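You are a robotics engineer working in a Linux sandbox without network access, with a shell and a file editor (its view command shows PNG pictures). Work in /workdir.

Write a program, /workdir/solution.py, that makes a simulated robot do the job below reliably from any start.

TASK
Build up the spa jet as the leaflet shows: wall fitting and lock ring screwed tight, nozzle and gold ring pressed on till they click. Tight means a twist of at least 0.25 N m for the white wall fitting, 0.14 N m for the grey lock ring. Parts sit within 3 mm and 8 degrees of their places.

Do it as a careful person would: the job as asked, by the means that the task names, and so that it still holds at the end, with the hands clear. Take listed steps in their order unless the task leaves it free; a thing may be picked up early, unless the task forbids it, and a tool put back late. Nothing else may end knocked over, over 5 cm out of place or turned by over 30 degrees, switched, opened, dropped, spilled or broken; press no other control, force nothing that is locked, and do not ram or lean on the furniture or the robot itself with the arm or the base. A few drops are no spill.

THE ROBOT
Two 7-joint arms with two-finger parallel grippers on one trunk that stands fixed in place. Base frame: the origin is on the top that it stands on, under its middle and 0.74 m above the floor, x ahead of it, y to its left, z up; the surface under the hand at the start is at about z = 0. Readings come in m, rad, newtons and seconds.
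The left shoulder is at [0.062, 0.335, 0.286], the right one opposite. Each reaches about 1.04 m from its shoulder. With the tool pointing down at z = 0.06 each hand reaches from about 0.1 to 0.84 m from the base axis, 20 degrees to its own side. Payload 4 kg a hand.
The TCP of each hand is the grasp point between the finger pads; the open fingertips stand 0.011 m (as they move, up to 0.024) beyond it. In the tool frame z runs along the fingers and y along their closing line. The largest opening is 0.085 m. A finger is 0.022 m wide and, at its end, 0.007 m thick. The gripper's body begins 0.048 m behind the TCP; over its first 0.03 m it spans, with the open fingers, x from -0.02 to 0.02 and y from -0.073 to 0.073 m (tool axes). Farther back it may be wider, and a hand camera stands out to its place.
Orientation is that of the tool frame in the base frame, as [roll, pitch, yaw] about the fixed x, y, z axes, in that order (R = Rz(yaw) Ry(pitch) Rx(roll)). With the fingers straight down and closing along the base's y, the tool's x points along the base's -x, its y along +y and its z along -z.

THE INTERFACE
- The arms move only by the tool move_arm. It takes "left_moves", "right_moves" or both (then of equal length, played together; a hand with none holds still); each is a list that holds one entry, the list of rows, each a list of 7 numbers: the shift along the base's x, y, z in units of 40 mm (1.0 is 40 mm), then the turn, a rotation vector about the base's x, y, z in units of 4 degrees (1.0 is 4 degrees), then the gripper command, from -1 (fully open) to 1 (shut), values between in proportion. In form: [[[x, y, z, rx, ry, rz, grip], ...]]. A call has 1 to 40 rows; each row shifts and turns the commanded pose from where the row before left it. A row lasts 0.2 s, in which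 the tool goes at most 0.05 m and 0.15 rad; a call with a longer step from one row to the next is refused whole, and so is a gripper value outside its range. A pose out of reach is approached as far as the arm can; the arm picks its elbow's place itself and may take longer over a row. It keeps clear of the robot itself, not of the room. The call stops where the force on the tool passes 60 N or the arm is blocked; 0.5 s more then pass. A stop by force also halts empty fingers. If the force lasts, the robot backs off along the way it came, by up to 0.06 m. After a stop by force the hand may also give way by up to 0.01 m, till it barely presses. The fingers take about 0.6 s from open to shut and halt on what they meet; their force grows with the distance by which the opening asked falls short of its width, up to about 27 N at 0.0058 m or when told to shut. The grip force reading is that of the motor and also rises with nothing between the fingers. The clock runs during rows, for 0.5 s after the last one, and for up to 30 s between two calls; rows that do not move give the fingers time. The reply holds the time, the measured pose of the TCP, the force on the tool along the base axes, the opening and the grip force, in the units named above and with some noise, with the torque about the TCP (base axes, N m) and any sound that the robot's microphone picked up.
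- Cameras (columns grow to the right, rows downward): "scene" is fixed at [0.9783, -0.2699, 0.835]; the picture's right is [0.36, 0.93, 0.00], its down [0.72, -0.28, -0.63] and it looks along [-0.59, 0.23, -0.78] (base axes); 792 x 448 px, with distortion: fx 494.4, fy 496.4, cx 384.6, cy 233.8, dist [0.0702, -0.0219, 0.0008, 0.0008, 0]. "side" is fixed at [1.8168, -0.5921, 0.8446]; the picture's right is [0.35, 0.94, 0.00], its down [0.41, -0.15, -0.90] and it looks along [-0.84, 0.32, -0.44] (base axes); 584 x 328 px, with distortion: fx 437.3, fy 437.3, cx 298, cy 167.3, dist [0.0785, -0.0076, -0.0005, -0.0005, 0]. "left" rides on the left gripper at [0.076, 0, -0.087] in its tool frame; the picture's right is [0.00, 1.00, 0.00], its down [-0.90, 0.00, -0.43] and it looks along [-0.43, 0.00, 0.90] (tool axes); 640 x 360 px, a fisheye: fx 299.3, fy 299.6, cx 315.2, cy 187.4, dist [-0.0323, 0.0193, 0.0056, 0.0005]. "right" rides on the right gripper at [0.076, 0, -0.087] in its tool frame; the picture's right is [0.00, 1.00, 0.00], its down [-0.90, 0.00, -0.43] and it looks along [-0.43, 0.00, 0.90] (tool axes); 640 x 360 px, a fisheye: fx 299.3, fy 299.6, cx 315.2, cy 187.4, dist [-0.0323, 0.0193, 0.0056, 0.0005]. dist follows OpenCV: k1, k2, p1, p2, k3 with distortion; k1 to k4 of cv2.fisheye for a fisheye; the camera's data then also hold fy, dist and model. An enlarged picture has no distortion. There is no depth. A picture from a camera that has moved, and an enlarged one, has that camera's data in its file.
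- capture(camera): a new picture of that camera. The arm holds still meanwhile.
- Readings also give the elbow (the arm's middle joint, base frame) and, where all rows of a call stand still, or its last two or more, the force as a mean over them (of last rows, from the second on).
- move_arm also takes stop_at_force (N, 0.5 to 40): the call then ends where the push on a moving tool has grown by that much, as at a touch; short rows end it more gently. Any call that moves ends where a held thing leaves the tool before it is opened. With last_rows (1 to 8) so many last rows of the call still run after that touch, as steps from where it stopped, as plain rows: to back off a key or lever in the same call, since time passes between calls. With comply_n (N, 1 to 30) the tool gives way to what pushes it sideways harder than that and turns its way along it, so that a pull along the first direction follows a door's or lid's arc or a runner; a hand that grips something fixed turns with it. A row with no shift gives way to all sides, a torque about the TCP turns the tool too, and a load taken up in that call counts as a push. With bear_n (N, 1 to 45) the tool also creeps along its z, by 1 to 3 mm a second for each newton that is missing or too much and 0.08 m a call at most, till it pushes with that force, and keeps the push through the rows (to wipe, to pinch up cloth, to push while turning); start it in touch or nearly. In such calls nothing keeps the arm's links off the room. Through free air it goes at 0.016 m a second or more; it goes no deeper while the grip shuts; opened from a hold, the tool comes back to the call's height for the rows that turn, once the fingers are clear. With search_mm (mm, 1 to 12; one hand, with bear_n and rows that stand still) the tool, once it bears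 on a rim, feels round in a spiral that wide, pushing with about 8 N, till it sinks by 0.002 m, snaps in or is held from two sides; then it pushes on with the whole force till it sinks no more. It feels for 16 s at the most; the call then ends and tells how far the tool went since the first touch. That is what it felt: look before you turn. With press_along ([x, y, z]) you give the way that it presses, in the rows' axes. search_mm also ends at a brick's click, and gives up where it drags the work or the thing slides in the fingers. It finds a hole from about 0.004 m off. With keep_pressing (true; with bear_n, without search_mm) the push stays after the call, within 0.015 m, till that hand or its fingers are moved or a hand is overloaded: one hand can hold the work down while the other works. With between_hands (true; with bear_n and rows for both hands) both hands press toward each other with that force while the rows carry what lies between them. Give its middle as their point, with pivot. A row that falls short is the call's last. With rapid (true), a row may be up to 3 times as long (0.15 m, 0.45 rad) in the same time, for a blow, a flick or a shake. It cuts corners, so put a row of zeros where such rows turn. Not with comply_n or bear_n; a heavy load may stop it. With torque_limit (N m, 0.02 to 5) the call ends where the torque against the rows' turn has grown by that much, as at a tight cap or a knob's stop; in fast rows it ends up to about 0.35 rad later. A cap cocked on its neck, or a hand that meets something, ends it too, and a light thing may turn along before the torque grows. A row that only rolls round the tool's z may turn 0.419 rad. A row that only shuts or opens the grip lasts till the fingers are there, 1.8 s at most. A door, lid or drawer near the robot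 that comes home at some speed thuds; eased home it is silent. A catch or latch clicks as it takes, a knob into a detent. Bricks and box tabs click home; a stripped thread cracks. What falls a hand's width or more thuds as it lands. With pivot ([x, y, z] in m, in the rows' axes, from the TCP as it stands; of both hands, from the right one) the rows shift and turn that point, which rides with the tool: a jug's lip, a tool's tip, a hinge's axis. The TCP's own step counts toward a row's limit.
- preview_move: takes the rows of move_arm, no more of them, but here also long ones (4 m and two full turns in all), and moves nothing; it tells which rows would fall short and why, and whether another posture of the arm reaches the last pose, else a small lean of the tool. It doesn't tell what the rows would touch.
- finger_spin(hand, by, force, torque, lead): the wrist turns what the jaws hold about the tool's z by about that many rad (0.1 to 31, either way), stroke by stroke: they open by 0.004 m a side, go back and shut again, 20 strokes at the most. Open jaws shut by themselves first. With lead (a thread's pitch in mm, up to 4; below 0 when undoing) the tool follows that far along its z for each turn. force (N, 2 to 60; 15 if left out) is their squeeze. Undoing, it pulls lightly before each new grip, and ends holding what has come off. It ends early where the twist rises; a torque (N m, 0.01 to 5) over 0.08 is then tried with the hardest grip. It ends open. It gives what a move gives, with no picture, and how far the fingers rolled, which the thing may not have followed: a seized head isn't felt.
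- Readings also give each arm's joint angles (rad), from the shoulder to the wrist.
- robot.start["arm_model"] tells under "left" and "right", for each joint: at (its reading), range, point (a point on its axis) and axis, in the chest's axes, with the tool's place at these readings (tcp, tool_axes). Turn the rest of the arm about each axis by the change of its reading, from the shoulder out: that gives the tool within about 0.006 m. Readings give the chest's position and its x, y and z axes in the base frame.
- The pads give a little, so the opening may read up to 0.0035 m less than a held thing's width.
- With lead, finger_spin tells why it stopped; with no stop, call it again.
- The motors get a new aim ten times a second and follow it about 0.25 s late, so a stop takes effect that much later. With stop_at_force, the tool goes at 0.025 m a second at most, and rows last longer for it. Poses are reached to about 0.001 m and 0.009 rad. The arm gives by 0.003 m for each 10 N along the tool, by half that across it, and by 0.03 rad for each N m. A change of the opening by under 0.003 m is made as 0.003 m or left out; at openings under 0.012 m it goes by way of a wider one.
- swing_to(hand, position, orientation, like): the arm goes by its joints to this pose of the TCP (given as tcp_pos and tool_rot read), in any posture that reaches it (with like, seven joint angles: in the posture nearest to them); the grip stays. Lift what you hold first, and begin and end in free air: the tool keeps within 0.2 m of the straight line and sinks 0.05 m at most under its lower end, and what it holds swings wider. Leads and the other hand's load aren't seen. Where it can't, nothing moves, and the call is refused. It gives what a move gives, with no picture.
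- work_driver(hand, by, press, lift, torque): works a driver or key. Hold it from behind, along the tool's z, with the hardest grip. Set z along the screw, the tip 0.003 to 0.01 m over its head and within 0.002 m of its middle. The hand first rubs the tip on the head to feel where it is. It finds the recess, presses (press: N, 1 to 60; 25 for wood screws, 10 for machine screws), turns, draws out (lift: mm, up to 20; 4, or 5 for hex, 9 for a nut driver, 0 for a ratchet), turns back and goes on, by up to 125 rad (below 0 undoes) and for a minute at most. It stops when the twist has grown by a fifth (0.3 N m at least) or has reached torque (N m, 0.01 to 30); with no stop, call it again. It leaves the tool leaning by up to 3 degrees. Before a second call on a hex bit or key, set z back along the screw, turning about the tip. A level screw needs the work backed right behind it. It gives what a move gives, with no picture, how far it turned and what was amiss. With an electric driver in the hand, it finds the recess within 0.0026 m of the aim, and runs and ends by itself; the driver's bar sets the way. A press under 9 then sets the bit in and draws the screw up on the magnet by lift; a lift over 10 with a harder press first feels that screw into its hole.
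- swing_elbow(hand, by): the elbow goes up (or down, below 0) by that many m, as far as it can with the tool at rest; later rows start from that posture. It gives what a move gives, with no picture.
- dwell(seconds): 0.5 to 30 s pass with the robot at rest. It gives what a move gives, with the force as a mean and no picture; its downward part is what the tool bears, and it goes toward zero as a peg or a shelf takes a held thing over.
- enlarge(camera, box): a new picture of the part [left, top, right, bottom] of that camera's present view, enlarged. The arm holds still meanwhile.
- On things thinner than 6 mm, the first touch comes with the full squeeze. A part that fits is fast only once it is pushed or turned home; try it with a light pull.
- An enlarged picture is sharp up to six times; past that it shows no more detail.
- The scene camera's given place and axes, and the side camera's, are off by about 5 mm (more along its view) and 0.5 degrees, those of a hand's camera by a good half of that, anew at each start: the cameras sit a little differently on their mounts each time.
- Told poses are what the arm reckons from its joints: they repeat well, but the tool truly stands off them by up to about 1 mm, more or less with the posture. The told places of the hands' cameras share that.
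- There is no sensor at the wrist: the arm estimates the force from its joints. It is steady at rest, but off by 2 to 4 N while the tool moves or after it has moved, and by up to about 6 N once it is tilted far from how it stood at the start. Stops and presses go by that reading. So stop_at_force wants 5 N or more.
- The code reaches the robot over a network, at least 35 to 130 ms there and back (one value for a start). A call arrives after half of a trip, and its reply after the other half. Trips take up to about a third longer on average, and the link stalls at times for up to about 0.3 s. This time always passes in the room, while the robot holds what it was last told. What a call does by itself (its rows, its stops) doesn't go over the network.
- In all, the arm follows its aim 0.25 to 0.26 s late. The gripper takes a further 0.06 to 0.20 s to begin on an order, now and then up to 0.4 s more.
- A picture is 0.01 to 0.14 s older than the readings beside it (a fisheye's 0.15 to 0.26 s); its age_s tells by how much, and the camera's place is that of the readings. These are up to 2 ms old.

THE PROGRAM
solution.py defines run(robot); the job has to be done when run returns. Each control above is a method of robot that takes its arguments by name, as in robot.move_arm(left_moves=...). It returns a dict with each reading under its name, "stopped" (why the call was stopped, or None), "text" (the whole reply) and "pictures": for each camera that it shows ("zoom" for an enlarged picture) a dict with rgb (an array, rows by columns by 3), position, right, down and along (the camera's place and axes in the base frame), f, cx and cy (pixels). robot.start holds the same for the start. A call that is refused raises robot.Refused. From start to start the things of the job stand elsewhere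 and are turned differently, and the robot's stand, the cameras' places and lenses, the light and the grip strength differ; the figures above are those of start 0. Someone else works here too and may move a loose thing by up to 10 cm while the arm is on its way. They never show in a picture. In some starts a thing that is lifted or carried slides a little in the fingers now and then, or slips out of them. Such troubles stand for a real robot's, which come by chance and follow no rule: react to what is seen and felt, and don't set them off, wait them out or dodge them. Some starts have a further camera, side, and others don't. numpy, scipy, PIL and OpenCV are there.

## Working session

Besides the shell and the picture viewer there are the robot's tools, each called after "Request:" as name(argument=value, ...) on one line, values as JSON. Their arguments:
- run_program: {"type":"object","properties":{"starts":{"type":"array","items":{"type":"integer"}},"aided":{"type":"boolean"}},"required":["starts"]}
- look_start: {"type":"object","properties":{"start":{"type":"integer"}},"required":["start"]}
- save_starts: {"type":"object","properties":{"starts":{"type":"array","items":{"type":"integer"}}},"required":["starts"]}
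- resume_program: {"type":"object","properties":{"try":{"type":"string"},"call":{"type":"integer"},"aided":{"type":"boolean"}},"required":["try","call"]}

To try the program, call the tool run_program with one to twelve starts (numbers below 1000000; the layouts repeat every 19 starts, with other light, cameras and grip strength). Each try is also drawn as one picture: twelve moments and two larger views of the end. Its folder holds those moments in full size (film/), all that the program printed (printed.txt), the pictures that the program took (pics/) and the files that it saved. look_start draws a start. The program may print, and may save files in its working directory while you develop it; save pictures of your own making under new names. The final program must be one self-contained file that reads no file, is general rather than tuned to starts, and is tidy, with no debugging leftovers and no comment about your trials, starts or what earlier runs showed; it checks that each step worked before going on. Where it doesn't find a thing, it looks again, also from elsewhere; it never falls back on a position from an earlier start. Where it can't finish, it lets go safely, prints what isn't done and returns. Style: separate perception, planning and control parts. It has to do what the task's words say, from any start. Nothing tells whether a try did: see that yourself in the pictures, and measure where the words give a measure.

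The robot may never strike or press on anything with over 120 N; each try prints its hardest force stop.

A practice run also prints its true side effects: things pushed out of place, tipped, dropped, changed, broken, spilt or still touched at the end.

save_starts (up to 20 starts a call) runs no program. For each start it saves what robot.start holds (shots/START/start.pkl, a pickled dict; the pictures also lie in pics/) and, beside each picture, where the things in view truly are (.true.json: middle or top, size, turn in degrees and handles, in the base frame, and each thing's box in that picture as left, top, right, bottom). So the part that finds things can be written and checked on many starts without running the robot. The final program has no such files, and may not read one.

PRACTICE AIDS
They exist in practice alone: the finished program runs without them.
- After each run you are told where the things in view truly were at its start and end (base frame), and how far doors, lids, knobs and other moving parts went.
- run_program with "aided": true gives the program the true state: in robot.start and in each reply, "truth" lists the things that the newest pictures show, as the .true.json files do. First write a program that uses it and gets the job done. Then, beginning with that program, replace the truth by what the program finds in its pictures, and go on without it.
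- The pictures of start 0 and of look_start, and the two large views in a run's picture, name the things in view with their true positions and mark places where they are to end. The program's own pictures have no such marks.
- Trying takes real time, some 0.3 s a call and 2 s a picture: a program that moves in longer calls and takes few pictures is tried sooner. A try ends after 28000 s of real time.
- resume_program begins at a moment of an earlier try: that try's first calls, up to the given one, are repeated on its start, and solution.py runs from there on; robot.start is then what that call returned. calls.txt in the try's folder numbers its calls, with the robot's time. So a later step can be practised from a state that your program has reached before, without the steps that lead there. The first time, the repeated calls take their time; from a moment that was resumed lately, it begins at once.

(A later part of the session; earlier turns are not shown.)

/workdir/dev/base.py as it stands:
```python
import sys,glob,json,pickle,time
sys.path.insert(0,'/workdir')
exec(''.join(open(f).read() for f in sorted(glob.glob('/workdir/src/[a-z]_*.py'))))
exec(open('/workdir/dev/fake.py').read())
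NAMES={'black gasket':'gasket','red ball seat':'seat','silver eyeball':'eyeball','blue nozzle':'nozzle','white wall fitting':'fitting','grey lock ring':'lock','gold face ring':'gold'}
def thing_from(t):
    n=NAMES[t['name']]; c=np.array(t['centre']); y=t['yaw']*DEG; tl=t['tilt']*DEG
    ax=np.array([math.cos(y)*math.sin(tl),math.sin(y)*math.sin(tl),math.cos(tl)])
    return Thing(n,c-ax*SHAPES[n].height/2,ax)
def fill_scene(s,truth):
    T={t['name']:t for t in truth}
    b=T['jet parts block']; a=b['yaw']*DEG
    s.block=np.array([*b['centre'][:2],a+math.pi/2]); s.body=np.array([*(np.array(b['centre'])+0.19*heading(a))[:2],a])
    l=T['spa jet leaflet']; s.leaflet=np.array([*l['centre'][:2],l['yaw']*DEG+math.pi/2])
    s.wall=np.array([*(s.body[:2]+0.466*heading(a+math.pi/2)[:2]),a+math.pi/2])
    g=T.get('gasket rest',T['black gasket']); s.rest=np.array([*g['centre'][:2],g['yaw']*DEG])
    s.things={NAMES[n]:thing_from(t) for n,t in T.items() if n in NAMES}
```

```bash
cd /workdir; cat src/d_planning.py
```

```text
# ======================================================================================
# Planning
# ======================================================================================

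WRIST_TO_TCP = 0.31
ROUTES_AT_ONCE = 48
PLAIN_POSTURES = np.array([[0, 0, 0, 1.3, 0, 1.3, roll] for roll in (2.4, -0.7)])


def winding(postures):
    """By how much shoulder or wrist have turned over, which leaves the arm little of its range."""
    return np.maximum(np.abs(postures[..., [0, 2, 4]]) - 1.7, 0).sum(-1) + np.maximum(-postures[..., 5], 0)


class Chain:
    """Kinematics of one arm, for many postures at once."""

    def __init__(self, start, hand):
        model = start["arm_model"][hand]
        origin, chest = np.array(start["chest position"]), np.array(start["chest axes"]).T
        self.zero = np.array(model["at"])
        self.low, self.high = np.array(model["range"]).T
        self.points = np.array(model["point"]) @ chest.T + origin
        self.axes = np.array([unit(chest @ axis) for axis in model["axis"]])
        self.tcp = chest @ model["tcp"] + origin
        self.tool = Rotation.from_matrix(chest @ np.array(model["tool_axes"]).T).as_matrix()
        self.cross = np.array([np.cross(np.eye(3), axis) for axis in self.axes])

    def forward(self, postures):
        """TCP, tool axes, joint points and joint axes."""
        angles = np.atleast_2d(postures) - self.zero
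        rotation, offset = np.tile(np.eye(3), (len(angles), 1, 1)), np.zeros((len(angles), 3))
        points, axes = [], []
        for point, axis, cross, angle in zip(self.points, self.axes, self.cross, angles.T[:, :, None, None]):
            points.append(rotation @ point + offset)
            axes.append(rotation @ axis)
            rotation = rotation @ (np.eye(3) + np.sin(angle) * cross + (1 - np.cos(angle)) * (cross @ cross))
            offset = points[-1] - rotation @ point
        return rotation @ self.tcp + offset, rotation @ self.tool, np.stack(points, 1), np.stack(axes, 1)

    def follow(self, postures, poses, rounds=3):
        """The postures that reach the poses with the least joint motion, and by how much they miss."""
        wanted = tool_axes(poses[:, 3], poses[:, 4])
        for remaining in range(rounds, -1, -1):
            tcp, tool, points, axes = self.forward(postures)
            error = np.hstack([poses[:, :3] - tcp, 0.15 * np.cross(tool, wanted, axis=1).sum(2)])
            if not remaining:
                return postures, np.linalg.norm(error, axis=1)
            jacobian = np.concatenate([np.cross(axes, tcp[:, None] - points), 0.3 * axes], 2)
            normal = jacobian.transpose(0, 2, 1) @ jacobian + 2e-4 * np.eye(6)
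            postures = postures + np.clip((jacobian @ np.linalg.solve(normal, error[..., None]))[..., 0], -0.4, 0.4)

    def limit_margin(self, postures):
        return np.minimum(postures - self.low, self.high - postures).min(-1)

    def link_balls(self, postures):
        """Balls (x, y, z, radius) that cover the arm from its shoulder to its wrist."""
        points = self.forward(postures)[2]
        share = np.linspace(0, 1, 7)[1:, None]
        upper = points[:, 1:2] + share * (points[:, 3:4] - points[:, 1:2])
        fore = points[:, 3:4] + share * (points[:, 5:6] - points[:, 3:4])
        centres = np.concatenate([upper, fore], 1)
        return np.concatenate([centres, np.full((*centres.shape[:2], 1), 0.062)], 2)

    def column_balls(self):
        x, y = self.points[0, :2]
        return np.array([[x, y, z, 0.055] for z in np.arange(0.0, 0.2, 0.03)]
                        + [[x, y, z, 0.066] for z in (0.22, 0.26, 0.3)])


def hand_balls(opening):
    """Balls that cover fingers, gripper, cameras and wrist, in the tool frame."""
    tip, half = fingertip_reach(opening), opening / 2
    balls = [[0.082, 0, -0.097, 0.024], [0.055, 0, -0.112, 0.014], [-0.048, 0, -0.095, 0.024],
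             [-0.048, 0, -0.12, 0.024], [0, 0, -0.09, 0.028], [0, 0, -0.122, 0.042]]
    balls += [[0, 0, z, 0.048] for z in (-0.16, -0.2, -0.24, -0.28)]
    for side in (-1, 1):
        for x in (-0.0075, 0.0075):
            balls += [[x, side * (half + 0.0035), tip - back, 0.0035] for back in (0.0035, 0.012, 0.022, 0.032)]
        balls += [[0, side * (half + 0.006), tip - back, 0.008] for back in (0.014, 0.026)]
        balls += [[0, side * (half + 0.012), tip - 0.048, 0.016], [0, side * 0.02, -0.068, 0.021],
                  [0, side * (0.04 + 0.4 * half), tip - 0.07, 0.018], [0, side * 0.05, -0.085, 0.02],
                  [0.058, side * 0.025, -0.15, 0.026]]
    return np.array(balls)


def carried(balls, poses):
    """Balls of the tool frame as they stand in the base frame at each of the poses."""
    centres = poses[:, None, :3] + balls[:, :3] @ tool_axes(poses[:, 3], poses[:, 4]).transpose(0, 2, 1)
    return np.concatenate([centres, np.broadcast_to(balls[:, 3:], (*centres.shape[:2], 1))], 2)


def room_above_table(balls, poses):
    return (carried(balls, poses)[..., 2] - balls[:, 3] - np.where(balls[:, 3] > 0.01, 0.004, 0)).min(1)


MAST_BALLS = np.array([[-0.18 * share, 0, 0.1 + 0.65 * share, 0.028] for share in np.linspace(0, 1, 20)]
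                      + [[0, 0, z, 0.05] for z in (0.01, 0.04, 0.07)]
                      + [[x, 0, 0.1, 0.034] for x in (-0.07, -0.035, 0.02, 0.05)] + [[-0.15, 0, 0.85, 0.1]])


def gap_to_balls(balls, others):
    flat = balls.reshape(-1, 4)
    squares = (flat[:, :3] ** 2).sum(1)[:, None] + (others[:, :3] ** 2).sum(1) - 2 * flat[:, :3] @ others[:, :3].T
    gaps = (np.sqrt(np.maximum(squares, 0)) - others[:, 3]).min(1) - flat[:, 3]
    return gaps.reshape(balls.shape[:-1])


@dataclass
class Route:
    """Tool poses to pass in straight lines, what speaks against them, and the number of the goal they lead to."""
    poses: np.ndarray
    cost: float
    choice: int


class Planner:
    """Chooses, among the ways to do a step, the one that keeps best clear of limits and obstacles."""

    def __init__(self, start, scene):
        self.chains = {hand: Chain(start, hand) for hand in HANDS}
        self.first_postures = {hand: np.array(start[f"{hand}_joint angles"]) for hand in HANDS}
        self.scene = scene

    def robot_balls(self, hand, posture, opening=FULL_OPENING):
        chain = self.chains[hand]
        tcp, tool = (value[0] for value in chain.forward(posture)[:2])
        in_tool = hand_balls(opening)
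        gripper = np.column_stack([tcp + in_tool[:, :3] @ tool.T, in_tool[:, 3]])
        return np.vstack([chain.column_balls(), chain.link_balls(posture)[0], gripper[in_tool[:, 3] > 0.007]])

    def hand_room(self, poses, balls, ignore):
        """Room that the hand has to spare among the things on the table, at each pose."""
        above_table = room_above_table(balls, poses)
        return np.where(above_table < 0, above_table, self.scene.room(carried(balls, poses), ignore).min(1))

    def robot_room(self, hand, postures, poses, balls, other):
        """Room to spare between the arm and the rest of the robot, the wall and the leaflet."""
        chain = self.chains[hand]
        links, gripper = chain.link_balls(postures), carried(balls[balls[:, 3] > 0.007], poses)
        fixed = np.vstack([MAST_BALLS, other])
        own = np.minimum(gap_to_balls(gripper, chain.column_balls()).min(1),
                         gap_to_balls(links[:, 8:], chain.column_balls()).min(1))
        upper_arm = np.linalg.norm(gripper[:, :, None, :3] - links[:, None, :3, :3], axis=3) - gripper[:, :, None, 3]
        robot = np.minimum.reduce([own, upper_arm.min((1, 2)) - 0.06, gap_to_balls(links, fixed).min(1),
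                                   gap_to_balls(gripper, fixed).min(1)])
        return np.minimum(robot - 0.008, self.scene.room_to_walls(links).min(1))

    def judge(self, hand, postures, poses, balls, other, ignore):
        """For postures at poses: the room to spare, the margin to the joints' limits, and how awkward they are."""
        near_things, near_robot = self.hand_room(poses, balls, ignore), self.robot_room(hand, postures, poses, balls, other)
        margins = self.chains[hand].limit_margin(postures)
        strains = (3 * np.maximum(0, 0.35 - margins) + np.maximum(0, 0.5 - postures[:, 3])
                   + np.maximum(0, 0.35 - np.abs(postures[:, 5]))
                   + 60 * np.maximum(0, 0.015 - near_things) + 20 * np.maximum(0, 0.05 - near_robot))
        return np.minimum(near_things, near_robot), margins, strains

    def awkwardness(self, poses, balls):
        """How awkward each pose is for the arm that it suits better; 4 if neither can take it."""
        least = np.full(len(poses), 4.0)
        for hand, other in (HANDS, HANDS[::-1]):
            fine = self.plausible(hand, poses[:, None], balls)
            if fine.any():
                postures, miss = self.chains[hand].follow(np.tile(self.first_postures[hand], (fine.sum(), 1)), poses[fine], 12)
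                rooms, margins, strains = self.judge(hand, postures, poses[fine], balls, self.chains[other].column_balls(), ())
                least[fine] = np.minimum(least[fine], np.where((miss < 0.002) & (rooms > 0) & (margins > 0.1), strains, 4))
        return least

    def trace(self, hand, posture, routes, balls, other, ignore=()):
        """Follows routes (route, corner, pose) as the arm would. Gives their costs.

        A route that begins too close to something or to a joint's limit passes if it gets no closer.
        """
        count = len(routes)
        alive, postures, costs = np.arange(count), np.tile(posture, (count, 1)), np.zeros(count)
        room, margin, _ = self.judge(hand, postures[:1], routes[:1, 0], balls, other, ignore)
        rooms, margins = np.full(count, room[0] - 0.002), np.full(count, margin[0] - 0.12)
        for corner in range(1, routes.shape[1]):
            legs = routes[:, corner] - routes[:, corner - 1]
            steps = math.ceil(np.abs(legs[alive] / [0.025, 0.025, 0.025, 0.2, 0.12]).max(initial=0.01))
            worst = np.zeros(count)
            least_room, least_margin = np.minimum(rooms - 0.001, 0), np.minimum(margins - 0.02, 0.08)
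            for share in np.linspace(0, 1, steps + 1)[1:]:
                if not len(alive):
                    break
                poses = routes[alive, corner - 1] + share * legs[alive]
                reached, miss = self.chains[hand].follow(postures[alive], poses)
                rooms[alive], margins[alive], strains = self.judge(hand, reached, poses, balls, other, ignore)
                jump = np.abs(reached - postures[alive]).max(1)
                worst[alive], postures[alive] = np.maximum(worst[alive], strains), reached
                alive = alive[(miss < 0.002) & (reached[:, 3] > 0.16) & (jump < 0.7)
                              & (margins > least_margin)[alive] & (rooms > least_room)[alive]]
            costs += worst / 2 + 0.6 * np.linalg.norm(legs[:, :3], axis=1) + 0.06 * np.abs(legs[:, 3:]).sum(1)
        costs += winding(postures)
        costs[np.setdiff1d(np.arange(count), alive)] = np.inf
        return costs

    def unwinding(self, hand, posture, poses, other):
        """Postures in short steps that lead to a plain one at one of the poses, well clear of everything; or None."""
        chain, poses = self.chains[hand], np.repeat(poses, len(PLAIN_POSTURES), axis=0)
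        ends, misses = chain.follow(np.resize(PLAIN_POSTURES, (len(poses), 7)), poses, 12)
        ends = ends[(misses < 0.002) & (winding(ends) == 0) & (chain.limit_margin(ends) > 0.3)]
        fixed, links = np.vstack([MAST_BALLS, other]), len(chain.column_balls())
        for end in sorted(ends, key=lambda end: np.abs(end - posture).sum()):
            balls = np.array([self.robot_balls(hand, step) for step in np.linspace(posture, end, 24)[1:]])
            moving, gripper = balls[:, links:], balls[:, links + 12:]
            if min(self.scene.room(moving).min(), (moving[..., 2] - moving[..., 3]).min(), gap_to_balls(moving, fixed).min(),
                   gap_to_balls(gripper, chain.column_balls()).min()) > 0.025:
                return np.linspace(posture, end, math.ceil(np.abs(end - posture).max() / 0.5) + 1)[1:]
        return None

    def stretch(self, hand, poses):
        """The line from the arm's shoulder to its wrist at each pose."""
        wrists = poses[..., :3] - WRIST_TO_TCP * tool_axes(poses[..., 3], poses[..., 4])[..., 2]
        return wrists - self.chains[hand].points[1]

    def plausible(self, hand, goals, balls, ignore=()):
        """Tells quickly which goals (a goal is a run of poses) are in reach and clear of the things."""
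        stretch = np.linalg.norm(self.stretch(hand, goals), axis=2)
        fine = (stretch.min(1) > 0.27) & (stretch.max(1) < 0.728)
        if fine.any():
            room = self.hand_room(goals[fine].reshape(-1, 5), balls, ignore)
            fine[fine] = room.reshape(-1, goals.shape[1]).min(1) > 0
        return fine

    def corners(self, hand, pose, goal, rise, bend):
        """A route's corners: it rises, crosses by way of a middle, and comes down on the goal's first pose."""
        height = min(max(pose[2], goal[0, 2], min(pose[2], goal[0, 2]) + rise), 0.2 + rise)
        leave, arrive = (shifted(end, max(height - end[2], 0) * UP) for end in (pose, goal[0]))
        between = np.array([leave, (leave + arrive) / 2 + bend, arrive])
        stretch = self.stretch(hand, between)
        length, ends = np.linalg.norm(stretch, axis=1), np.linalg.norm(self.stretch(hand, np.array([pose, goal[0]])), axis=1)
        allowed = np.clip(length, np.minimum(0.36, [ends[0], 1, ends[1]]), np.maximum(0.69, [ends[0], 0, ends[1]]))
        between[:, :3] += stretch * (allowed / length - 1)[:, None]
        return np.vstack([pose, between, goal])

    def best_route(self, hand, posture, pose, goals, balls, other, ignore=(), penalties=0.0):
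        """The cheapest route found from a pose to one of the goals, or None. Plain routes are tried first."""
        goals = np.array(goals, float)
        penalties = np.broadcast_to(penalties, len(goals))
        sense = -np.sign(self.chains[hand].forward(posture)[3][0, 6] @ tool_axes(*pose[3:])[:, 2])
        targets = []
        for choice in np.flatnonzero(self.plausible(hand, goals, balls, ignore)):
            for lap in (0, -2 * math.pi, 2 * math.pi):
                sweep = wrap(goals[choice, 0, 3] - pose[3]) + lap
                if abs(posture[6] + sense * sweep) < 4.4:
                    targets.append((choice, goals[choice] + [0, 0, 0, pose[3] + sweep - goals[choice, 0, 3], 0]))
        if not targets:
            return None
        targets.sort(key=lambda target: penalties[target[0]])
        chance, best = np.random.default_rng(0), None
        for attempt in range(8):
            if attempt < 2:
                batch = [(*target, 0.09 * attempt, 0) for target in targets[:ROUTES_AT_ONCE]]
            else:
                batch = [(*targets[int(len(targets) * chance.random() ** 2)], chance.uniform(0, 0.22),
                          chance.normal(0, [0.1, 0.1, 0.07, 0.5, 0.3])) for _ in range(ROUTES_AT_ONCE)]
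            options = np.array([self.corners(hand, pose, *entry[1:]) for entry in batch])
            costs = self.trace(hand, posture, options, balls, other, ignore) + penalties[[entry[0] for entry in batch]]
            index = costs.argmin()
            if costs[index] < (best.cost if best else np.inf):
                best = Route(options[index], costs[index], batch[index][0])
            if best and best.cost < penalties[targets[0][0]] + 1.0 + 0.5 * attempt:
                break
        return best


# ---- Grasps and set-downs ------------------------------------------------------------

# For each part: its width in the jaws, the height of its waist, and that of the fingertips when it is fitted.
HOLDS = {"nozzle": (0.012, 0.028, 0.027), "gasket": (0.008, 0.003, 0.0), "fitting": (0.0564, 0.0175, 0.0135),
         "seat": (0.0315, 0.009, 0.0125), "eyeball": (0.0138, 0.0173, 0.030), "lock": (0.049, 0.016, 0.008),
         "gold": (0.0575, 0.006, 0.002)}
GASKET_WALL = 0.0248
UPRIGHT = 20 * DEG
# The tilts, in degrees, that a part can be set down with on its way to standing upright.
HALFWAY_TILTS = {"nozzle": [90], "gasket": [], "fitting": [55, 121], "seat": [90], "eyeball": [103], "lock": [90],
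                 "gold": [58]}
YAWS = np.arange(24) * 15 * DEG
LEANS = np.array([0, -15, 15, -30, 30, -42, 42, -52, 52]) * DEG


@dataclass
class Grasp:
    """A tool pose round a part, the width that it finds and the opening that it comes with.

    The next tilt is what the part is to be set down with; None if it can go onto the body as it is held.
    """
    pose: np.ndarray
    width: float
    opening: float
    next_tilt: float = None
    penalty: float = 0.0


def opening_for(name):
    return 0.02 if name == "gasket" else 2 * SHAPES[name].radius + 0.012


def in_tool_at(thing, pose):
    axes = tool_axes(*pose[3:])
    return thing.moved(axes.T, -axes.T @ pose[:3])


def between_pads(thing, jaws):
    """A part as closing jaws leave it, midway between them; but the gasket, taken by its wall, stays."""
    if thing.name == "gasket":
        return thing
    closing_line = jaws.axes[:, 1]
    waist = thing.middle if abs(thing.axis @ closing_line) > 0.7 else thing.at(HOLDS[thing.name][1])
    return thing.shifted((jaws.tcp - waist) @ closing_line * closing_line)


def pads_over(point, floor, yaw, lean, width, side=0):
    """The pose at which the pads cover a point, with their lowest corner just clear of the floor under it."""
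    low_side = 0.008 * np.clip(lean / (30 * DEG), -1, 1)
    clear = floor + (0.0 if side else 0.0018) + (PAD_HALF_WIDTH - abs(low_side)) * abs(math.sin(lean))
    return pose_at([*point[:2], max(point[2] - 0.008, clear)], yaw, lean, [low_side, side * GASKET_WALL, fingertip_reach(width)])


def grasps_across(thing, yaw, lean, **more):
    """The grasp across a part's waist; for the gasket, the grasps on its wall to either side."""
    width, waist, tip_height = HOLDS[thing.name]
    sides = (-1, 1) if thing.name == "gasket" else (0,)
    if thing.tilt < UPRIGHT and lean == 0:
        poses = [pose_at(thing.at(tip_height), yaw, 0, [0, side * GASKET_WALL, fingertip_reach(width)]) for side in sides]
    else:
        width = 2 * thing.shape.radius if thing.name == "eyeball" else width
        poses = [pads_over(thing.at(waist), thing.bottom, yaw, lean, width, side) for side in sides]
    return [Grasp(pose, width, opening_for(thing.name), **more) for pose in poses]


def level_yaws(thing):
    """The yaws at which the jaws close square to a part's axis."""
    return YAWS if math.sin(thing.tilt) < 0.14 else thing.direction + np.array([0, math.pi])


def fitting_grasps(thing):
    """Grasps from straight above on an upright part."""
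    return [grasp for yaw in level_yaws(thing) for grasp in grasps_across(thing, yaw, 0)]


def righting_grasps(thing):
    """Leaning grasps that turn a part upright, or part of the way there.

    The gold ring can't stand on its rim, so it is let go just above the table, tilted so that it tips upright.
    """
    grasps, directions = [], YAWS if math.sin(thing.tilt) < 0.14 else [thing.direction]
    for next_tilt in np.array([0, *HALFWAY_TILTS[thing.name]]) * DEG:
        swing = thing.tilt - next_tilt
        if UPRIGHT <= swing < 125 * DEG:
            for direction, sense, offset in lattice(directions, [1, -1], np.array([0, 7, -7, 14, -14]) * DEG):
                grasps += grasps_across(thing, direction + (sense < 0) * math.pi, sense * (offset - swing / 2),
                                        next_tilt=next_tilt, penalty=5 * abs(offset) + 2 * next_tilt)
    gaps = [gap_at_release(thing, grasp) for grasp in grasps]
    return [replace(grasp, penalty=grasp.penalty + 800 * (gap - min(gaps))) for grasp, gap in zip(grasps, gaps)
            if gap < (0.028 if thing.name == "gold" else 0.004)]


def gap_at_release(thing, grasp):
    """How high over the table a part stays when it is set down from a grasp."""
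    held = in_tool_at(thing, grasp.pose)
    pose = set_down_pose(held, np.zeros(3), 0, grasp.next_tilt)
    return held.moved(tool_axes(*pose[3:]), pose[:3]).bottom


def useful_grasps(thing):
    return fitting_grasps(thing) if thing.tilt < UPRIGHT else righting_grasps(thing)


def fetching_grasps(thing):
    """Grasps with which a part can be brought to a better place as it lies."""
    return [grasp for lean in LEANS for yaw in level_yaws(thing)
            for grasp in grasps_across(thing, yaw, lean, next_tilt=thing.resting_tilt, penalty=4 * abs(lean))]


def spanning_grasps(thing):
    """Grasps on the two ends of a lying part, or right across the gasket."""
    lying = math.sin(thing.tilt) > 0.94
    width = thing.shape.height * math.sin(thing.tilt) + 0.002 if lying else 2 * thing.shape.radius
    return [Grasp(pads_over(thing.middle, thing.bottom, yaw + lying * math.pi / 2, lean, width), width, width + 0.012,
                  thing.resting_tilt, 4 * abs(lean))
            for lean in LEANS for yaw in level_yaws(thing) if lying or thing.name == "gasket"]


def approach(grasp, thing):
    """The pose from which the jaws come down round a part, and the grasp's own."""
    tips = grasp.pose[2] - fingertip_reach(grasp.opening) * math.cos(grasp.pose[4])
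    lift = max(thing.top - tips, 0) + 0.012 + PAD_HALF_WIDTH * abs(math.sin(grasp.pose[4]))
    return [shifted(backed_off(grasp.pose, 0.01), lift * UP), shifted(grasp.pose, 0.002 * UP)]


def shoves(scene, thing):
    """Strokes of the closed fingertips that slide a part into the open, and what speaks against each.

    A stroke is three poses: over its beginning, at it, and at its end. It begins behind the part, or in the gasket.
    """
    gasket, others = thing.name == "gasket", [thing.name]
    allowed, strokes, penalties = np.minimum(scene.room(thing.balls, others), 0) - 0.002, [], []
    for direction, length, side in lattice(scene.body[2] + YAWS, [0.04, 0.08], [-1, 1] if gasket else [-1]):
        way = heading(direction)
        passed = thing.balls + np.linspace(0, length, 9)[:, None, None] * [*way, 0]
        goal = (thing.middle + length * way)[:2]
        if (scene.room(passed, others) < allowed).any() or (np.abs(scene.table - goal) < 0.07).any():
            continue
        room = min(scene.room(np.array([*goal, 0, thing.spread]), others), 0.04)
        reach = ((thing.middle - thing.balls[:, :3]) @ way).max()
        if side > 0 and reach < 0.018:
            continue
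        start = thing.middle - (side < 0) * (reach + 0.016) * way
        highest = thing.middle[2] - side * GASKET_WALL * (thing.axis @ way) + 0.001 if gasket else thing.top - 0.003
        for height, yaw, lean in lattice(np.arange(thing.bottom + 0.002, highest, 0.003), scene.body[2] + YAWS[::2], LEANS):
            if side > 0 or math.sin(lean) * math.cos(yaw - direction) > -0.1:
                begin = pose_at([*start[:2], height], yaw, lean, [0, 0, fingertip_reach(0.0)])
                strokes.append([shifted(begin, (thing.top + 0.015 - height) * UP), begin, shifted(begin, (length + 0.01) * way)])
                penalties.append(2 * abs(lean) + 10 * length + 100 * (0.04 - room + max(height - thing.middle[2], 0)))
    return np.reshape(strokes, (-1, 3, 5)), np.array(penalties)


def upright_lean(held):
    """The lean of the tool at which a held part (given in the tool frame) stands upright."""
    return math.atan2(-held.axis[0], -held.axis[2])


def free_spots(scene, shoulders, count=8):
    """Places on the table with much room round them, where a hand can work from straight above."""
    spots = on_table(scene.table, 0.025, border=0.12)
    balls = np.column_stack([spots[:, :2], np.zeros((len(spots), 2))])
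    room = np.minimum(scene.room(balls), gap_to_balls(balls, np.vstack([MAST_BALLS, [[*at[:2], 0, 0.1] for at in shoulders]])))
    distances = np.array([np.linalg.norm(spots[:, :2] - at[:2], axis=1) for at in shoulders])
    worth = np.minimum(room, 0.1) - 0.5 * np.maximum(np.abs(distances - 0.45).min(0) - 0.06, 0) \
        - 0.05 * np.linalg.norm(spots[:, :2] - scene.body[:2], axis=1)
    chosen = []
    while len(chosen) < count and worth.max() > 0:
        chosen.append(spots[worth.argmax()])
        worth[np.linalg.norm(spots - chosen[-1], axis=1) < 0.09] = 0
    return chosen


def set_down_pose(held, spot, yaw, tilt):
    """The tool pose at which a held part rests on a spot with a tilt, or is as low as the hand allows."""
    if abs(held.axis[1]) > 0.7:
        lean = math.atan2(-held.middle[0], 0.016)
    else:
        lean = min((wrap(upright_lean(held) - sense * tilt) for sense in (1, -1)), key=abs)
    thing = held.moved(tool_axes(yaw, lean), np.zeros(3))
    room = room_above_table(hand_balls(opening_for(held.name)), np.array([[0, 0, 0, yaw, lean]]))[0]
    return np.array([*(spot[:2] - thing.middle[:2]), max(-thing.bottom, 0.001 - room), yaw, lean])


def set_down_choices(planner, held, tilt):
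    """Spots and yaws for setting down a held part, with how awkward each leaves it for the next grasp."""
    spots = free_spots(planner.scene, [chain.points[1] for chain in planner.chains.values()])
    choices, penalties = [(spot, yaw) for spot in spots for yaw in YAWS], []
    model = resting(held.name, np.zeros(3), tilt, 0.0)
    grasps = useful_grasps(model) or fetching_grasps(model)
    poses, extras = np.array([grasp.pose for grasp in grasps]), np.array([grasp.penalty for grasp in grasps])
    lying = math.sin(tilt) > 0.14
    for spot in spots:
        places = [[*spot[:2], held.moved(tool_axes(*set_down_pose(held, spot, yaw, tilt)[3:]), 0).direction]
                  for yaw in (YAWS if lying else YAWS[:1])]
        next_poses = np.concatenate([placed(poses, places), poses[:, 3:] + np.array(places)[:, None, 2:] * [1, 0]], axis=2)
        strains = planner.awkwardness(next_poses.reshape(-1, 5), hand_balls(grasps[0].opening)).reshape(len(places), -1)
        penalties += list(np.broadcast_to((strains + extras).min(1), len(YAWS)))
    return choices, np.array(penalties)
```

```bash
cd /workdir; grep -n "add ====\|DROP" runs/045_start315/log.txt | head -12; awk '/DROP fitting/{f=1} f{print}' runs/045_start315/log.txt | head -60 | cut -c1-260
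```

```text
5:  70.8 #35 add =========== nozzle
28: 155.7 #92 add =========== gasket
38: 179.4 #109 #### DROP gasket [603.1 -20.6 109.6] body [600.4 -16.6]
40: 181.7 #111 add =========== gasket
46: 225.0 #144 add =========== fitting
54: 246.2 #159 #### DROP fitting [597.1 -13.1 124.1] body [600.4 -16.6]
56: 248.5 #161 add =========== fitting
65: 601.8 #210 add =========== fitting
74: 952.2 #264 add =========== fitting
83:1306.4 #318 add =========== fitting
92:1657.3 #370 add =========== fitting
101:2018.1 #422 add =========== fitting
 246.2 #159 #### DROP fitting [597.1 -13.1 124.1] body [600.4 -16.6]
 248.5 #161   !! add Trouble slipped
 248.5 #161 add =========== fitting
 251.8 #164    choose7 g29/31 fitting foot[601.2 -17.1 74.5] tilt0.3 err[0.2 -0.2 -0.1] ttilt0 q0.88 moved [0.8 -0.5 0.8]
 251.8 #164   look_on_body right fitting foot[601.2 -17.1 74.5] tilt0.3 err[0.2 -0.2 -0.1] ttilt0
 351.2 #204      finger_spin {'by': 9.98, 'torque': 0.34} p [599.6 -16.4 109.6] F [0.7, -2.1, -0.9] w 0.0707  {'fingers rolled': 9.983, 'strokes': 5}
 411.3 #205      finger_spin {'by': 14.38, 'torque': 0.34} p [600.1 -16.7 110.2] F [0.7, -0.3, -0.1] w 0.0707  {'fingers rolled': 13.963, 'strokes': 5}
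 476.4 #206      finger_spin {'by': 15.63, 'torque': 0.34} p [600.4 -16.1 117.7] F [2.0, -1.1, 0.0] w 0.0403 the grip shut on nothing {'fingers rolled': 9.826, 'strokes': 5}
 539.7 #207      finger_spin {'by': 30.0, 'torque': 0.34} p [600.4 -16.3 119.1] F [1.2, 0.8, -0.8] w 0.0609  {'fingers rolled': 15.184, 'strokes': 6}
 599.5 #208      finger_spin {'by': 30.0, 'torque': 0.34} p [599.8 -16.6 120.4] F [0.6, -0.1, -0.7] w 0.0598  {'fingers rolled': 12.566, 'strokes': 5}
 599.5 #208   !! screw Trouble the fitting has not come tight
 601.8 #210 add =========== fitting
 605.2 #213    choose7 g30/32 fitting foot[600.4 -17.0 73.9] tilt0.1 err[0.4 0.0 -0.7] ttilt0 q0.83 moved [0.0 -0.4 0.1]
 605.2 #213   look_on_body right fitting foot[600.4 -17.0 73.9] tilt0.1 err[0.4 0.0 -0.7] ttilt0
 707.6 #258      finger_spin {'by': 8.63, 'torque': 0.34} p [599.9 -17.0 109.7] F [0.8, 0.2, 0.2] w 0.0707  {'fingers rolled': 8.622, 'strokes': 4}
 769.1 #259      finger_spin {'by': 15.33, 'torque': 0.34} p [600.0 -17.1 110.4] F [0.6, -1.5, -1.3] w 0.0693  {'fingers rolled': 14.312, 'strokes': 6}
 841.5 #260      finger_spin {'by': 16.8, 'torque': 0.34} p [598.9 -16.4 111.6] F [0.0, -1.2, -0.7] w 0.0696  {'fingers rolled': 15.708, 'strokes': 6}
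 886.3 #261      finger_spin {'by': 19.31, 'torque': 0.34} p [600.9 -15.9 118.1] F [0.4, -1.1, 1.5] w 0.0395 the grip shut on nothing {'fingers rolled': 6.283, 'strokes': 3}
 949.9 #262      finger_spin {'by': 30.0, 'torque': 0.34} p [600.6 -16.7 119.6] F [-0.1, -0.6, -1.4] w 0.0598  {'fingers rolled': 15.708, 'strokes': 6}
 949.9 #262   !! screw Trouble the fitting has not come tight
 952.2 #264 add =========== fitting
 955.8 #267    choose7 g31/33 fitting foot[601.2 -17.0 73.8] tilt0.2 err[1.3 -1.0 -0.8] ttilt0 q0.83 moved [0.9 -0.4 0.0]
 955.8 #267   look_on_body right fitting foot[601.2 -17.0 73.8] tilt0.2 err[1.3 -1.0 -0.8] ttilt0
1058.0 #312      finger_spin {'by': 8.43, 'torque': 0.34} p [599.9 -17.2 110.6] F [0.3, -0.9, -0.2] w 0.0696  {'fingers rolled': 8.43, 'strokes': 5}
1121.2 #313      finger_spin {'by': 14.71, 'torque': 0.34} p [600.4 -16.1 118.2] F [2.3, 0.1, 0.2] w 0.0395 the grip shut on nothing {'fingers rolled': 12.392, 'strokes': 5}
1184.8 #314      finger_spin {'by': 30.0, 'torque': 0.34} p [599.6 -15.7 119.3] F [1.1, -1.4, -0.7] w 0.0598  {'fingers rolled': 15.708, 'strokes': 6}
1244.5 #315      finger_spin {'by': 30.0, 'torque': 0.34} p [599.5 -16.9 120.2] F [0.3, -1.3, 0.1] w 0.0598  {'fingers rolled': 12.566, 'strokes': 5}
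1304.3 #316      finger_spin {'by': 30.0, 'torque': 0.34} p [600.3 -17.3 120.5] F [1.3, -0.7, 0.3] w 0.0598  {'fingers rolled': 12.566, 'strokes': 5}
1304.3 #316   !! screw Trouble the fitting has not come tight
1306.4 #318 add =========== fitting
1309.7 #321    choose7 g32/34 fitting foot[600.5 -17.0 74.1] tilt0.2 err[0.5 0.1 -0.5] ttilt0 q0.85 moved [0.1 -0.4 0.3]
1309.7 #321   look_on_body right fitting foot[600.5 -17.0 74.1] tilt0.2 err[0.5 0.1 -0.5] ttilt0
1414.2 #364      finger_spin {'by': 9.03, 'torque': 0.34} p [600.1 -16.7 109.5] F [0.9, -1.5, 1.8] w 0.07  {'fingers rolled': 9.041, 'strokes': 5}
1475.5 #365      finger_spin {'by': 15.94, 'torque': 0.34} p [601.6 -19.9 116.4] F [-0.2, -1.3, 0.3] w 0.07  {'fingers rolled': 14.486, 'strokes': 6}
1535.5 #366      finger_spin {'by': 30.0, 'torque': 0.34} p [600.3 -16.9 119.9] F [-0.7, -1.5, 0.7] w 0.0598  {'fingers rolled': 12.566, 'strokes': 5}
1594.9 #367      finger_spin {'by': 30.0, 'torque': 0.34} p [600.4 -15.7 121.4] F [1.8, -0.2, 0.2] w 0.0598  {'fingers rolled': 12.566, 'strokes': 5}
1655.2 #368      finger_spin {'by': 30.0, 'torque': 0.34} p [600.0 -15.7 123.5] F [1.2, -1.1, 0.7] w 0.0598  {'fingers rolled': 12.566, 'strokes': 5}
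1655.2 #368   !! screw Trouble the fitting has not come tight
1657.3 #370 add =========== fitting
1660.6 #373    choose7 g33/35 fitting foot[600.9 -16.3 74.2] tilt0.2 err[0.9 -0.3 -0.4] ttilt0 q0.84 moved [0.5 0.2 0.5]
1660.6 #373   look_on_body right fitting foot[600.9 -16.3 74.2] tilt0.2 err[0.9 -0.3 -0.4] ttilt0
1752.3 #416      finger_spin {'by': 9.33, 'torque': 0.34} p [599.9 -16.9 109.6] F [2.1, -0.3, 0.1] w 0.0696  {'fingers rolled': 9.338, 'strokes': 4}
1822.1 #417      finger_spin {'by': 13.73, 'torque': 0.34} p [600.7 -16.9 110.8] F [0.4, -0.9, -0.5] w 0.0696  {'fingers rolled': 13.736, 'strokes': 6}
1894.0 #418      finger_spin {'by': 16.24, 'torque': 0.34} p [599.9 -16.3 117.9] F [-0.5, -1.0, 0.6] w 0.0403 the grip shut on nothing {'fingers rolled': 13.806, 'strokes': 6}
1955.0 #419      finger_spin {'by': 30.0, 'torque': 0.34} p [600.3 -16.5 121.6] F [1.0, -1.3, -0.4] w 0.0605  {'fingers rolled': 13.963, 'strokes': 5}
2016.0 #420      finger_spin {'by': 30.0, 'torque': 0.34} p [600.9 -15.4 122.7] F [0.3, -0.7, 1.0] w 0.0598  {'fingers rolled': 12.566, 'strokes': 5}
2016.0 #420   !! screw Trouble the fitting has not come tight
2018.1 #422 add =========== fitting
2021.5 #425    choose7 g34/36 fitting foot[600.6 -16.3 74.2] tilt0.2 err[0.6 -0.2 -0.4] ttilt0 q0.84 moved [0.2 0.3 0.4]
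2021.5 #425   look_on_body right fitting foot[600.6 -16.3 74.2] tilt0.2 err[0.6 -0.2 -0.4] ttilt0
2124.9 #470      finger_spin {'by': 9.27, 'torque': 0.34} p [599.7 -16.2 109.9] F [0.1, -0.5, 0.5] w 0.0693  {'fingers rolled': 9.268, 'strokes': 4}
2184.0 #471      finger_spin {'by': 16.39, 'torque': 0.34} p [600.8 -16.1 112.9] F [0.5, -0.2, 0.6] w 0.0696  {'fingers rolled': 13.265, 'strokes': 5}
2185.2 #472      finger_spin {'by': 22.67, 'torque': 0.34} p [601.3 -16.3 117.6] F [-0.2, 0.4, 2.9] w 0.0395 the force on the tool passed its limit at 60 N (the readings are from after the stop); the commanded pose is now the measured one {'fingers rolled': 0.
2244.5 #473      finger_spin {'by': 30.0, 'torque': 0.34} p [599.6 -17.5 119.3] F [0.8, -0.8, 0.2] w 0.0598  {'fingers rolled': 12.566, 'strokes': 5}
2304.2 #474      finger_spin {'by': 30.0, 'torque': 0.34} p [599.5 -16.9 121.1] F [0.6, -2.1, -0.2] w 0.0598  {'fingers rolled': 12.566, 'strokes': 5}
2304.2 #474   !! screw Trouble the fitting has not come tight
2306.3 #476 add =========== fitting
2310.0 #479    choose7 g35/37 fitting foot[600.7 -17.0 74.1] tilt0.1 err[0.7 0.0 -0.5] ttilt0 q0.84 moved [0.3 -0.4 0.3]
2310.0 #479   look_on_body right fitting foot[600.7 -17.0 74.1] tilt0.1 err[0.7 0.0 -0.5] ttilt0
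2410.4 #523      finger_spin {'by': 9.0, 'torque': 0.34} p [599.3 -16.3 109.1] F [1.1, -1.3, -0.8] w 0.0707  {'fingers rolled': 8.988, 'strokes': 5}
```

```bash
cd /workdir; awk '/DROP fitting/{f=1} f{print}' runs/045_start311/log.txt | head -12 | cut -c1-220; for s in 313 314 316; do echo == $s; awk '/DROP gasket/{f=1} f{print}' runs/045_start$s/log.txt | head -16 | cut -c1-200; done
```

```text
 285.6 #163 #### DROP fitting [326.5 -51.4 124.4] body [333.5 -51.7]
 288.0 #165   !! add Trouble slipped
 288.0 #165 add =========== fitting
 291.2 #168    choose7 g29/34 fitting foot[333.6 -51.1 74.6] tilt0.3 err[11.5 0.8 -14.0] ttilt1 q0.40 moved [0.1 0.6 0.4]
 291.2 #168    measure g29/35 fitting foot[326.2 -60.7 82.2] tilt16.6 err[0.6 -5.2 -7.2] ttilt1 q0.48
 291.2 #168    measure g29/36 fitting foot[322.9 -53.4 89.6] tilt4.1 err[-0.3 -1.7 1.0] ttilt1 q0.64
 291.2 #168   look_on_body left None
 327.4 #178   overview 5
 337.0 #179   hover right [194.5 266.5] 0.075 yaw-150 lean0
 340.3 #181   hover right [184.5 227.3] 0.075 yaw-180 lean-0
 343.5 #183   hover right [206.0 292.3] 0.075 yaw-150 lean0
 347.1 #185   hover right [160.0 236.5] 0.075 yaw180 lean0
== 313
 198.8 #117 #### DROP gasket [440.0 -7.2 108.8] body [449.9 -16.5]
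 201.1 #119   !! add Trouble slipped
 201.1 #119 add =========== gasket
 204.7 #122    choose7 g23/24 gasket foot[449.9 -16.8 83.3] tilt1.3 err[14.9 -15.7 4.8] ttilt55 q0.52 moved [0.0 -0.2 -0.7]
 204.7 #122    measure g23/25 gasket foot[449.9 -16.5 78.8] tilt0.3 err[14.9 -15.5 0.3] ttilt55 q0.80
 204.7 #122    measure g23/26 gasket foot[445.8 -3.1 100.1] tilt10.4 err[10.5 -2.3 21.5] ttilt55 q0.63
 204.7 #122   look_on_body left None
 234.3 #132   overview 5
 241.3 #133   hover right [487.4 -169.8] 0.075 yaw-30 lean0
 241.3 #135    measure g24/27 gasket foot[507.1 -172.2 0.1] tilt0.0 err[72.1 -171.2 -78.4] ttilt55 q0.36
 241.3 #135    measure g24/28 gasket foot[481.8 -164.9 67.1] tilt58.9 err[44.8 -164.8 -12.7] ttilt55 q0.45
 252.1 #136   hover right [487.4 -169.8] 0.18 yaw150 lean-0
 255.7 #138   hover right [561.4 -56.8] 0.075 yaw150 lean-0
 255.7 #140    measure g25/29 gasket foot[564.5 -42.5 12.0] tilt0.0 err[129.5 -41.5 -66.5] ttilt55 q0.30
 255.7 #140    measure g25/30 gasket foot[564.8 -46.1 -0.1] tilt0.0 err[129.8 -45.1 -78.6] ttilt55 q0.26
 255.7 #140    measure g25/31 gasket foot[570.7 -46.7 71.1] tilt73.1 err[133.3 -45.6 -9.2] ttilt55 q0.56
== 314
 238.3 #141 #### DROP gasket [340.9 -156.9 109.3] body [334.9 -150.2]
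 240.7 #143   !! add Trouble slipped
 240.7 #143 add =========== gasket
 244.4 #146    choose7 g27/31 gasket foot[334.6 -150.0 83.7] tilt0.1 err[-6.4 7.0 -1.8] ttilt8 q0.53 moved [-0.2 0.2 -0.5]
 244.4 #146    measure g27/32 gasket foot[341.1 -156.2 84.9] tilt8.2 err[0.4 0.6 -0.6] ttilt8 q0.93
 244.4 #146   look_on_body right gasket foot[341.1 -156.2 84.9] tilt8.2 err[0.4 0.6 -0.6] ttilt8
 290.8 #180    choose7 g28/33 gasket foot[334.9 -150.2 86.0] tilt2.1 err[-9.0 9.8 1.5] ttilt19 q0.55 moved [0.0 -0.0 1.8]
 290.8 #180    measure g28/34 gasket foot[339.0 -154.5 84.6] tilt17.4 err[-4.4 6.0 0.0] ttilt19 q0.58
 290.8 #180    measure g28/35 gasket foot[331.7 -149.1 99.9] tilt9.1 err[-12.1 10.6 15.3] ttilt19 q0.67
 290.8 #180   look_on_body right None
 290.8 #180   !! add Trouble the gasket does not sit in its place
 290.8 #180 add =========== gasket
 298.5 #182    choose7 g29/36 gasket foot[334.7 -150.0 86.4] tilt1.9 err[-9.3 9.9 1.9] ttilt19 q0.54 moved [-0.2 0.2 2.2]
 298.5 #182    measure g29/37 gasket foot[338.5 -153.5 84.8] tilt18.4 err[-6.1 5.9 0.2] ttilt19 q0.60
 298.5 #182    measure g29/38 gasket foot[331.8 -149.1 99.4] tilt8.9 err[-12.1 10.6 14.9] ttilt19 q0.69
 298.5 #182   look_on_body right None
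== 316
 224.1 #140 #### DROP gasket [507.9 -15.6 109.4] body [500.5 -17.6]
 226.4 #142   !! add Trouble slipped
 226.4 #142 add =========== gasket
 229.8 #145    choose7 g29/29 gasket foot[500.4 -17.3 85.0] tilt1.9 err[-25.5 -3.3 14.5] ttilt71 q0.51 moved [-0.0 0.3 1.1]
 229.8 #145    measure g29/30 gasket foot[500.7 -17.3 79.4] tilt0.5 err[-25.4 -3.3 8.9] ttilt71 q0.73
 229.8 #145    measure g29/31 gasket foot[503.6 -19.4 87.7] tilt8.2 err[-22.7 -5.4 17.1] ttilt71 q0.56
 229.8 #145   look_on_body right None
 260.6 #155   overview 5
 272.4 #157   hover right [714.0 -52.0] 0.075 yaw-30 lean-0
 272.4 #159    measure g30/32 gasket foot[710.4 -69.4 -0.0] tilt0.0 err[184.4 -55.4 -70.5] ttilt71 q0.29
 272.4 #159    measure g30/33 gasket foot[690.8 -54.1 67.9] tilt58.5 err[162.8 -41.0 -3.8] ttilt71 q0.41
 282.9 #160   hover right [714.0 -52.0] 0.18 yaw150 lean-15
 286.1 #162   hover right [615.2 -34.3] 0.075 yaw150 lean-0
 286.1 #164    measure g31/34 gasket foot[622.1 -22.3 12.0] tilt0.0 err[96.1 -8.3 -58.5] ttilt71 q0.22
 286.1 #164    measure g31/35 gasket foot[620.4 -21.9 8.0] tilt0.0 err[94.4 -7.9 -62.5] ttilt71 q0.22
 286.1 #164    measure g31/36 gasket foot[616.6 -21.0 -0.0] tilt0.0 err[90.6 -7.0 -70.5] ttilt71 q0.22
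```

```bash
cd /workdir; cat runs/0[34]*/log.txt | grep finger_spin | sed -E "s/.*w 0\.[0-9]+ //; s/\{'fingers.*//; s/[0-9]+\.[0-9]+/N/g" | sort | uniq -c | sort -rn | head; grep -h finger_spin runs/042_start20[13]/log.txt | cut -c1-220; grep -h "insert\|feel_down" runs/042_start201/log.txt | cut -c1-120 | head -40; cat dev/ed.py; cat dev/res.py; cat dev/e15.py
```

```text
    103  
     58 the twist at the wrist rose to the torque asked for 
      8 the grip shut on nothing 
      1 the force on the tool passed its limit at 60 N (the readings are from after the stop); the commanded pose is now the measured one 
      1 it turns too hard, or the strokes slip, at about N N m 
 294.1 #151      finger_spin {'by': 25.93, 'torque': 0.34} p [600.1 -16.4 108.1] F [0.6, -0.4, 0.8] w 0.0713  {'fingers rolled': 17.977, 'strokes': 6}
 317.1 #152      finger_spin {'by': 8.97, 'torque': 0.34} p [600.0 -16.9 108.6] F [1.8, 0.3, 0.5] w 0.0708 the twist at the wrist rose to the torque asked for {'fingers rolled': 0.733, 'strokes': 2}
 492.9 #245      finger_spin {'by': 24.68, 'torque': 0.2} p [600.8 -16.4 128.1] F [-1.0, -1.8, -0.8] w 0.0732  {'fingers rolled': 16.232, 'strokes': 6}
 518.9 #246      finger_spin {'by': 11.9, 'torque': 0.2} p [599.8 -16.3 126.8] F [-0.8, -1.1, 0.1] w 0.0732 the twist at the wrist rose to the torque asked for {'fingers rolled': 2.496, 'strokes': 3}
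 411.4 #250      finger_spin {'by': 27.39, 'torque': 0.34} p [334.7 -50.1 111.0] F [0.8, 0.9, 0.6] w 0.0699  {'fingers rolled': 13.788, 'strokes': 5}
 449.8 #251      finger_spin {'by': 16.49, 'torque': 0.34} p [334.7 -50.5 109.2] F [0.3, 0.1, 0.6] w 0.0705 the twist at the wrist rose to the torque asked for {'fingers rolled': 4.712, 'strokes': 4}
 631.1 #348      finger_spin {'by': 25.31, 'torque': 0.2} p [334.2 -49.9 129.5] F [0.1, -0.1, 0.2] w 0.0735  {'fingers rolled': 15.184, 'strokes': 6}
 667.7 #349      finger_spin {'by': 14.42, 'torque': 0.2} p [334.8 -50.3 128.6] F [0.3, -0.2, 0.4] w 0.0732 the twist at the wrist rose to the torque asked for {'fingers rolled': 3.368, 'strokes': 4}
  98.3 #54   feel_down touch=True foot[189.9 54.4 1.5]
 137.2 #86   feel_down touch=True foot[599.6 -16.3 60.3]
 137.2 #86   insert axis[599.5 -16.5 -0.2] q[ 0.2  1.1 -0.9  1.   0.8  1.3  1.7]
 141.0 #87   feel_down touch=True foot[600.4 -15.8 54.7]
 160.9 #102   feel_down touch=False tips7.8
 173.0 #112   feel_down touch=True foot[600.9 -15.7 86.7]
 173.0 #112   insert axis[600.4 -16.4 0.0] q[ 0.2  1.1 -1.   1.   0.9  1.4  2.2]
 218.4 #141   feel_down touch=True foot[600.5 -16.6 83.2]
 218.4 #141   insert axis[599.4 -16.7 1.2] q[ 0.2  1.1 -1.   1.   0.9  1.4  2.1]
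 347.6 #178   feel_down touch=True foot[599.5 -16.8 96.9]
 347.6 #178   insert axis[599.6 -16.9 0.5] q[ 0.4  0.9 -0.2  1.   0.2  1.2  0.4]
 382.9 #207   feel_down touch=False foot[600.2 -16.5 101.3]
 382.9 #207   insert axis[600.1 -16.7 -0.4] q[ 0.4  0.9 -0.3  1.   0.2  1.3  0.4]
 421.6 #238   feel_down touch=True foot[599.6 -17.0 105.2]
 421.6 #238   insert axis[599.9 -17.1 0.2] q[ 0.4  0.9 -0.2  1.   0.2  1.2  0.4]
 559.3 #275   feel_down touch=False foot[599.7 -16.5 115.4]
 559.3 #275   insert axis[599.6 -16.5 -0.5] q[ 0.7  0.9  0.3  0.9 -0.2  1.3 -2. ]
 573.4 #284   feel_down touch=True tips132.8
def edit(p,*pairs):
    s=open(p).read()
    for a,b in pairs:
        assert s.count(a)==1,(p,s.count(a),a)
        s=s.replace(a,b)
    open(p,'w').write(s)
def between(p,a,b,new):
    s=open(p).read(); i=s.index(a); j=s.index(b,i) if b else len(s); open(p,'w').write(s[:i]+new+s[j:])
A,B,C,D,E,F=['/workdir/src/'+n for n in ('a_base.py','b_models.py','c_perception.py','d_planning.py','e_control.py','f_job.py')]

def resumed(robot,n):
    import pickle
    np.set_printoptions(precision=2,suppress=True,linewidth=200)
    g=dict(globals()); exec(open('/workdir/dev/fake.py').read(),g); exec(open('/workdir/dev/base.py').read().split("fake.py').read())")[1],g)
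    st=g['load_start'](n)
    for k in ('arm_model','pictures','chest position','chest axes'): robot.start[k]=st[k]
    B=Builder(robot); B.scene.table=np.array([[0,-0.4],[1,0.45]]); g['fill_scene'](B.scene,st['truth'])
    return B
def peek(arm,point,tag,name):
    reply={}
    c=arm.call
    def call(*a,**k):
        reply.update(c(*a,**k)); return reply
    arm.call=call; arm.enlarged(np.array(point),0.05); arm.call=c
    print(tag,[(np.round(np.array(t['centre'])*1e3),t['tilt']) for t in reply['truth'] if name in t['name']],np.round(arm.position*1e3,1),arm.opening,arm.read('contact_force'))

def run(robot):
    B=resumed(robot,12); arm=B.bench.arms[1]; arm.mount=np.array([1.2,-0.2,6.6,0.2,-5.8,-3.2])*MM; arm.body_axis=np.array([0.4993,-0.0165,0])
    B.bench.arms[0].parked=True
    S=B.scene; S.things.pop('gasket'); S.things.pop('nozzle')
    t=B.finder.inspect('gasket',np.array([0.326,-0.071,0])); print(t,t.tilt/DEG,t.direction/DEG,S.block,S.rest)
    S.rest=None
    for side in (0,math.pi):
        pose=pads_over(t.middle,0.012,t.direction+side,0,0.058); print(pose,B.bench.planner.hand_room(pose[None],hand_balls(0.07),['gasket']))
    goals=[[shifted(p,0.03*UP)] for p in (pads_over(t.middle,0.010,t.direction+side,0,0.058) for side in (0,math.pi))]
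    _,poses,_=B.bench.go([arm],goals,0.07,ignore=['gasket'])
    print(arm.move(shifted(poses[0],-0.03*UP),speed=0.025,stop_at_force=8))
    peek(arm,t.middle,'down','gasket')
    for o in (0.06,0.056,0.052,0.046):
        arm.set_opening(o); arm.send(arm.still_rows(2)); print(arm.read('gripper_force')); peek(arm,t.middle,o,'gasket')
    arm.move(shifted(arm.pose,0.05*UP),speed=0.06); peek(arm,t.middle+0.05*UP,'up','gasket')
    arm.set_opening(0.0); arm.send(arm.still_rows(2)); print(arm.read('gripper_force')); peek(arm,t.middle+0.05*UP,'shut','gasket')
    arm.move(shifted(arm.pose,[0,-0.1,0]),shifted(arm.pose,[0,-0.1,-0.045]),speed=0.06); peek(arm,arm.position,'moved','gasket')
    arm.release(0.07); arm.send(arm.still_rows(2)); peek(arm,arm.position,'open','gasket')
```

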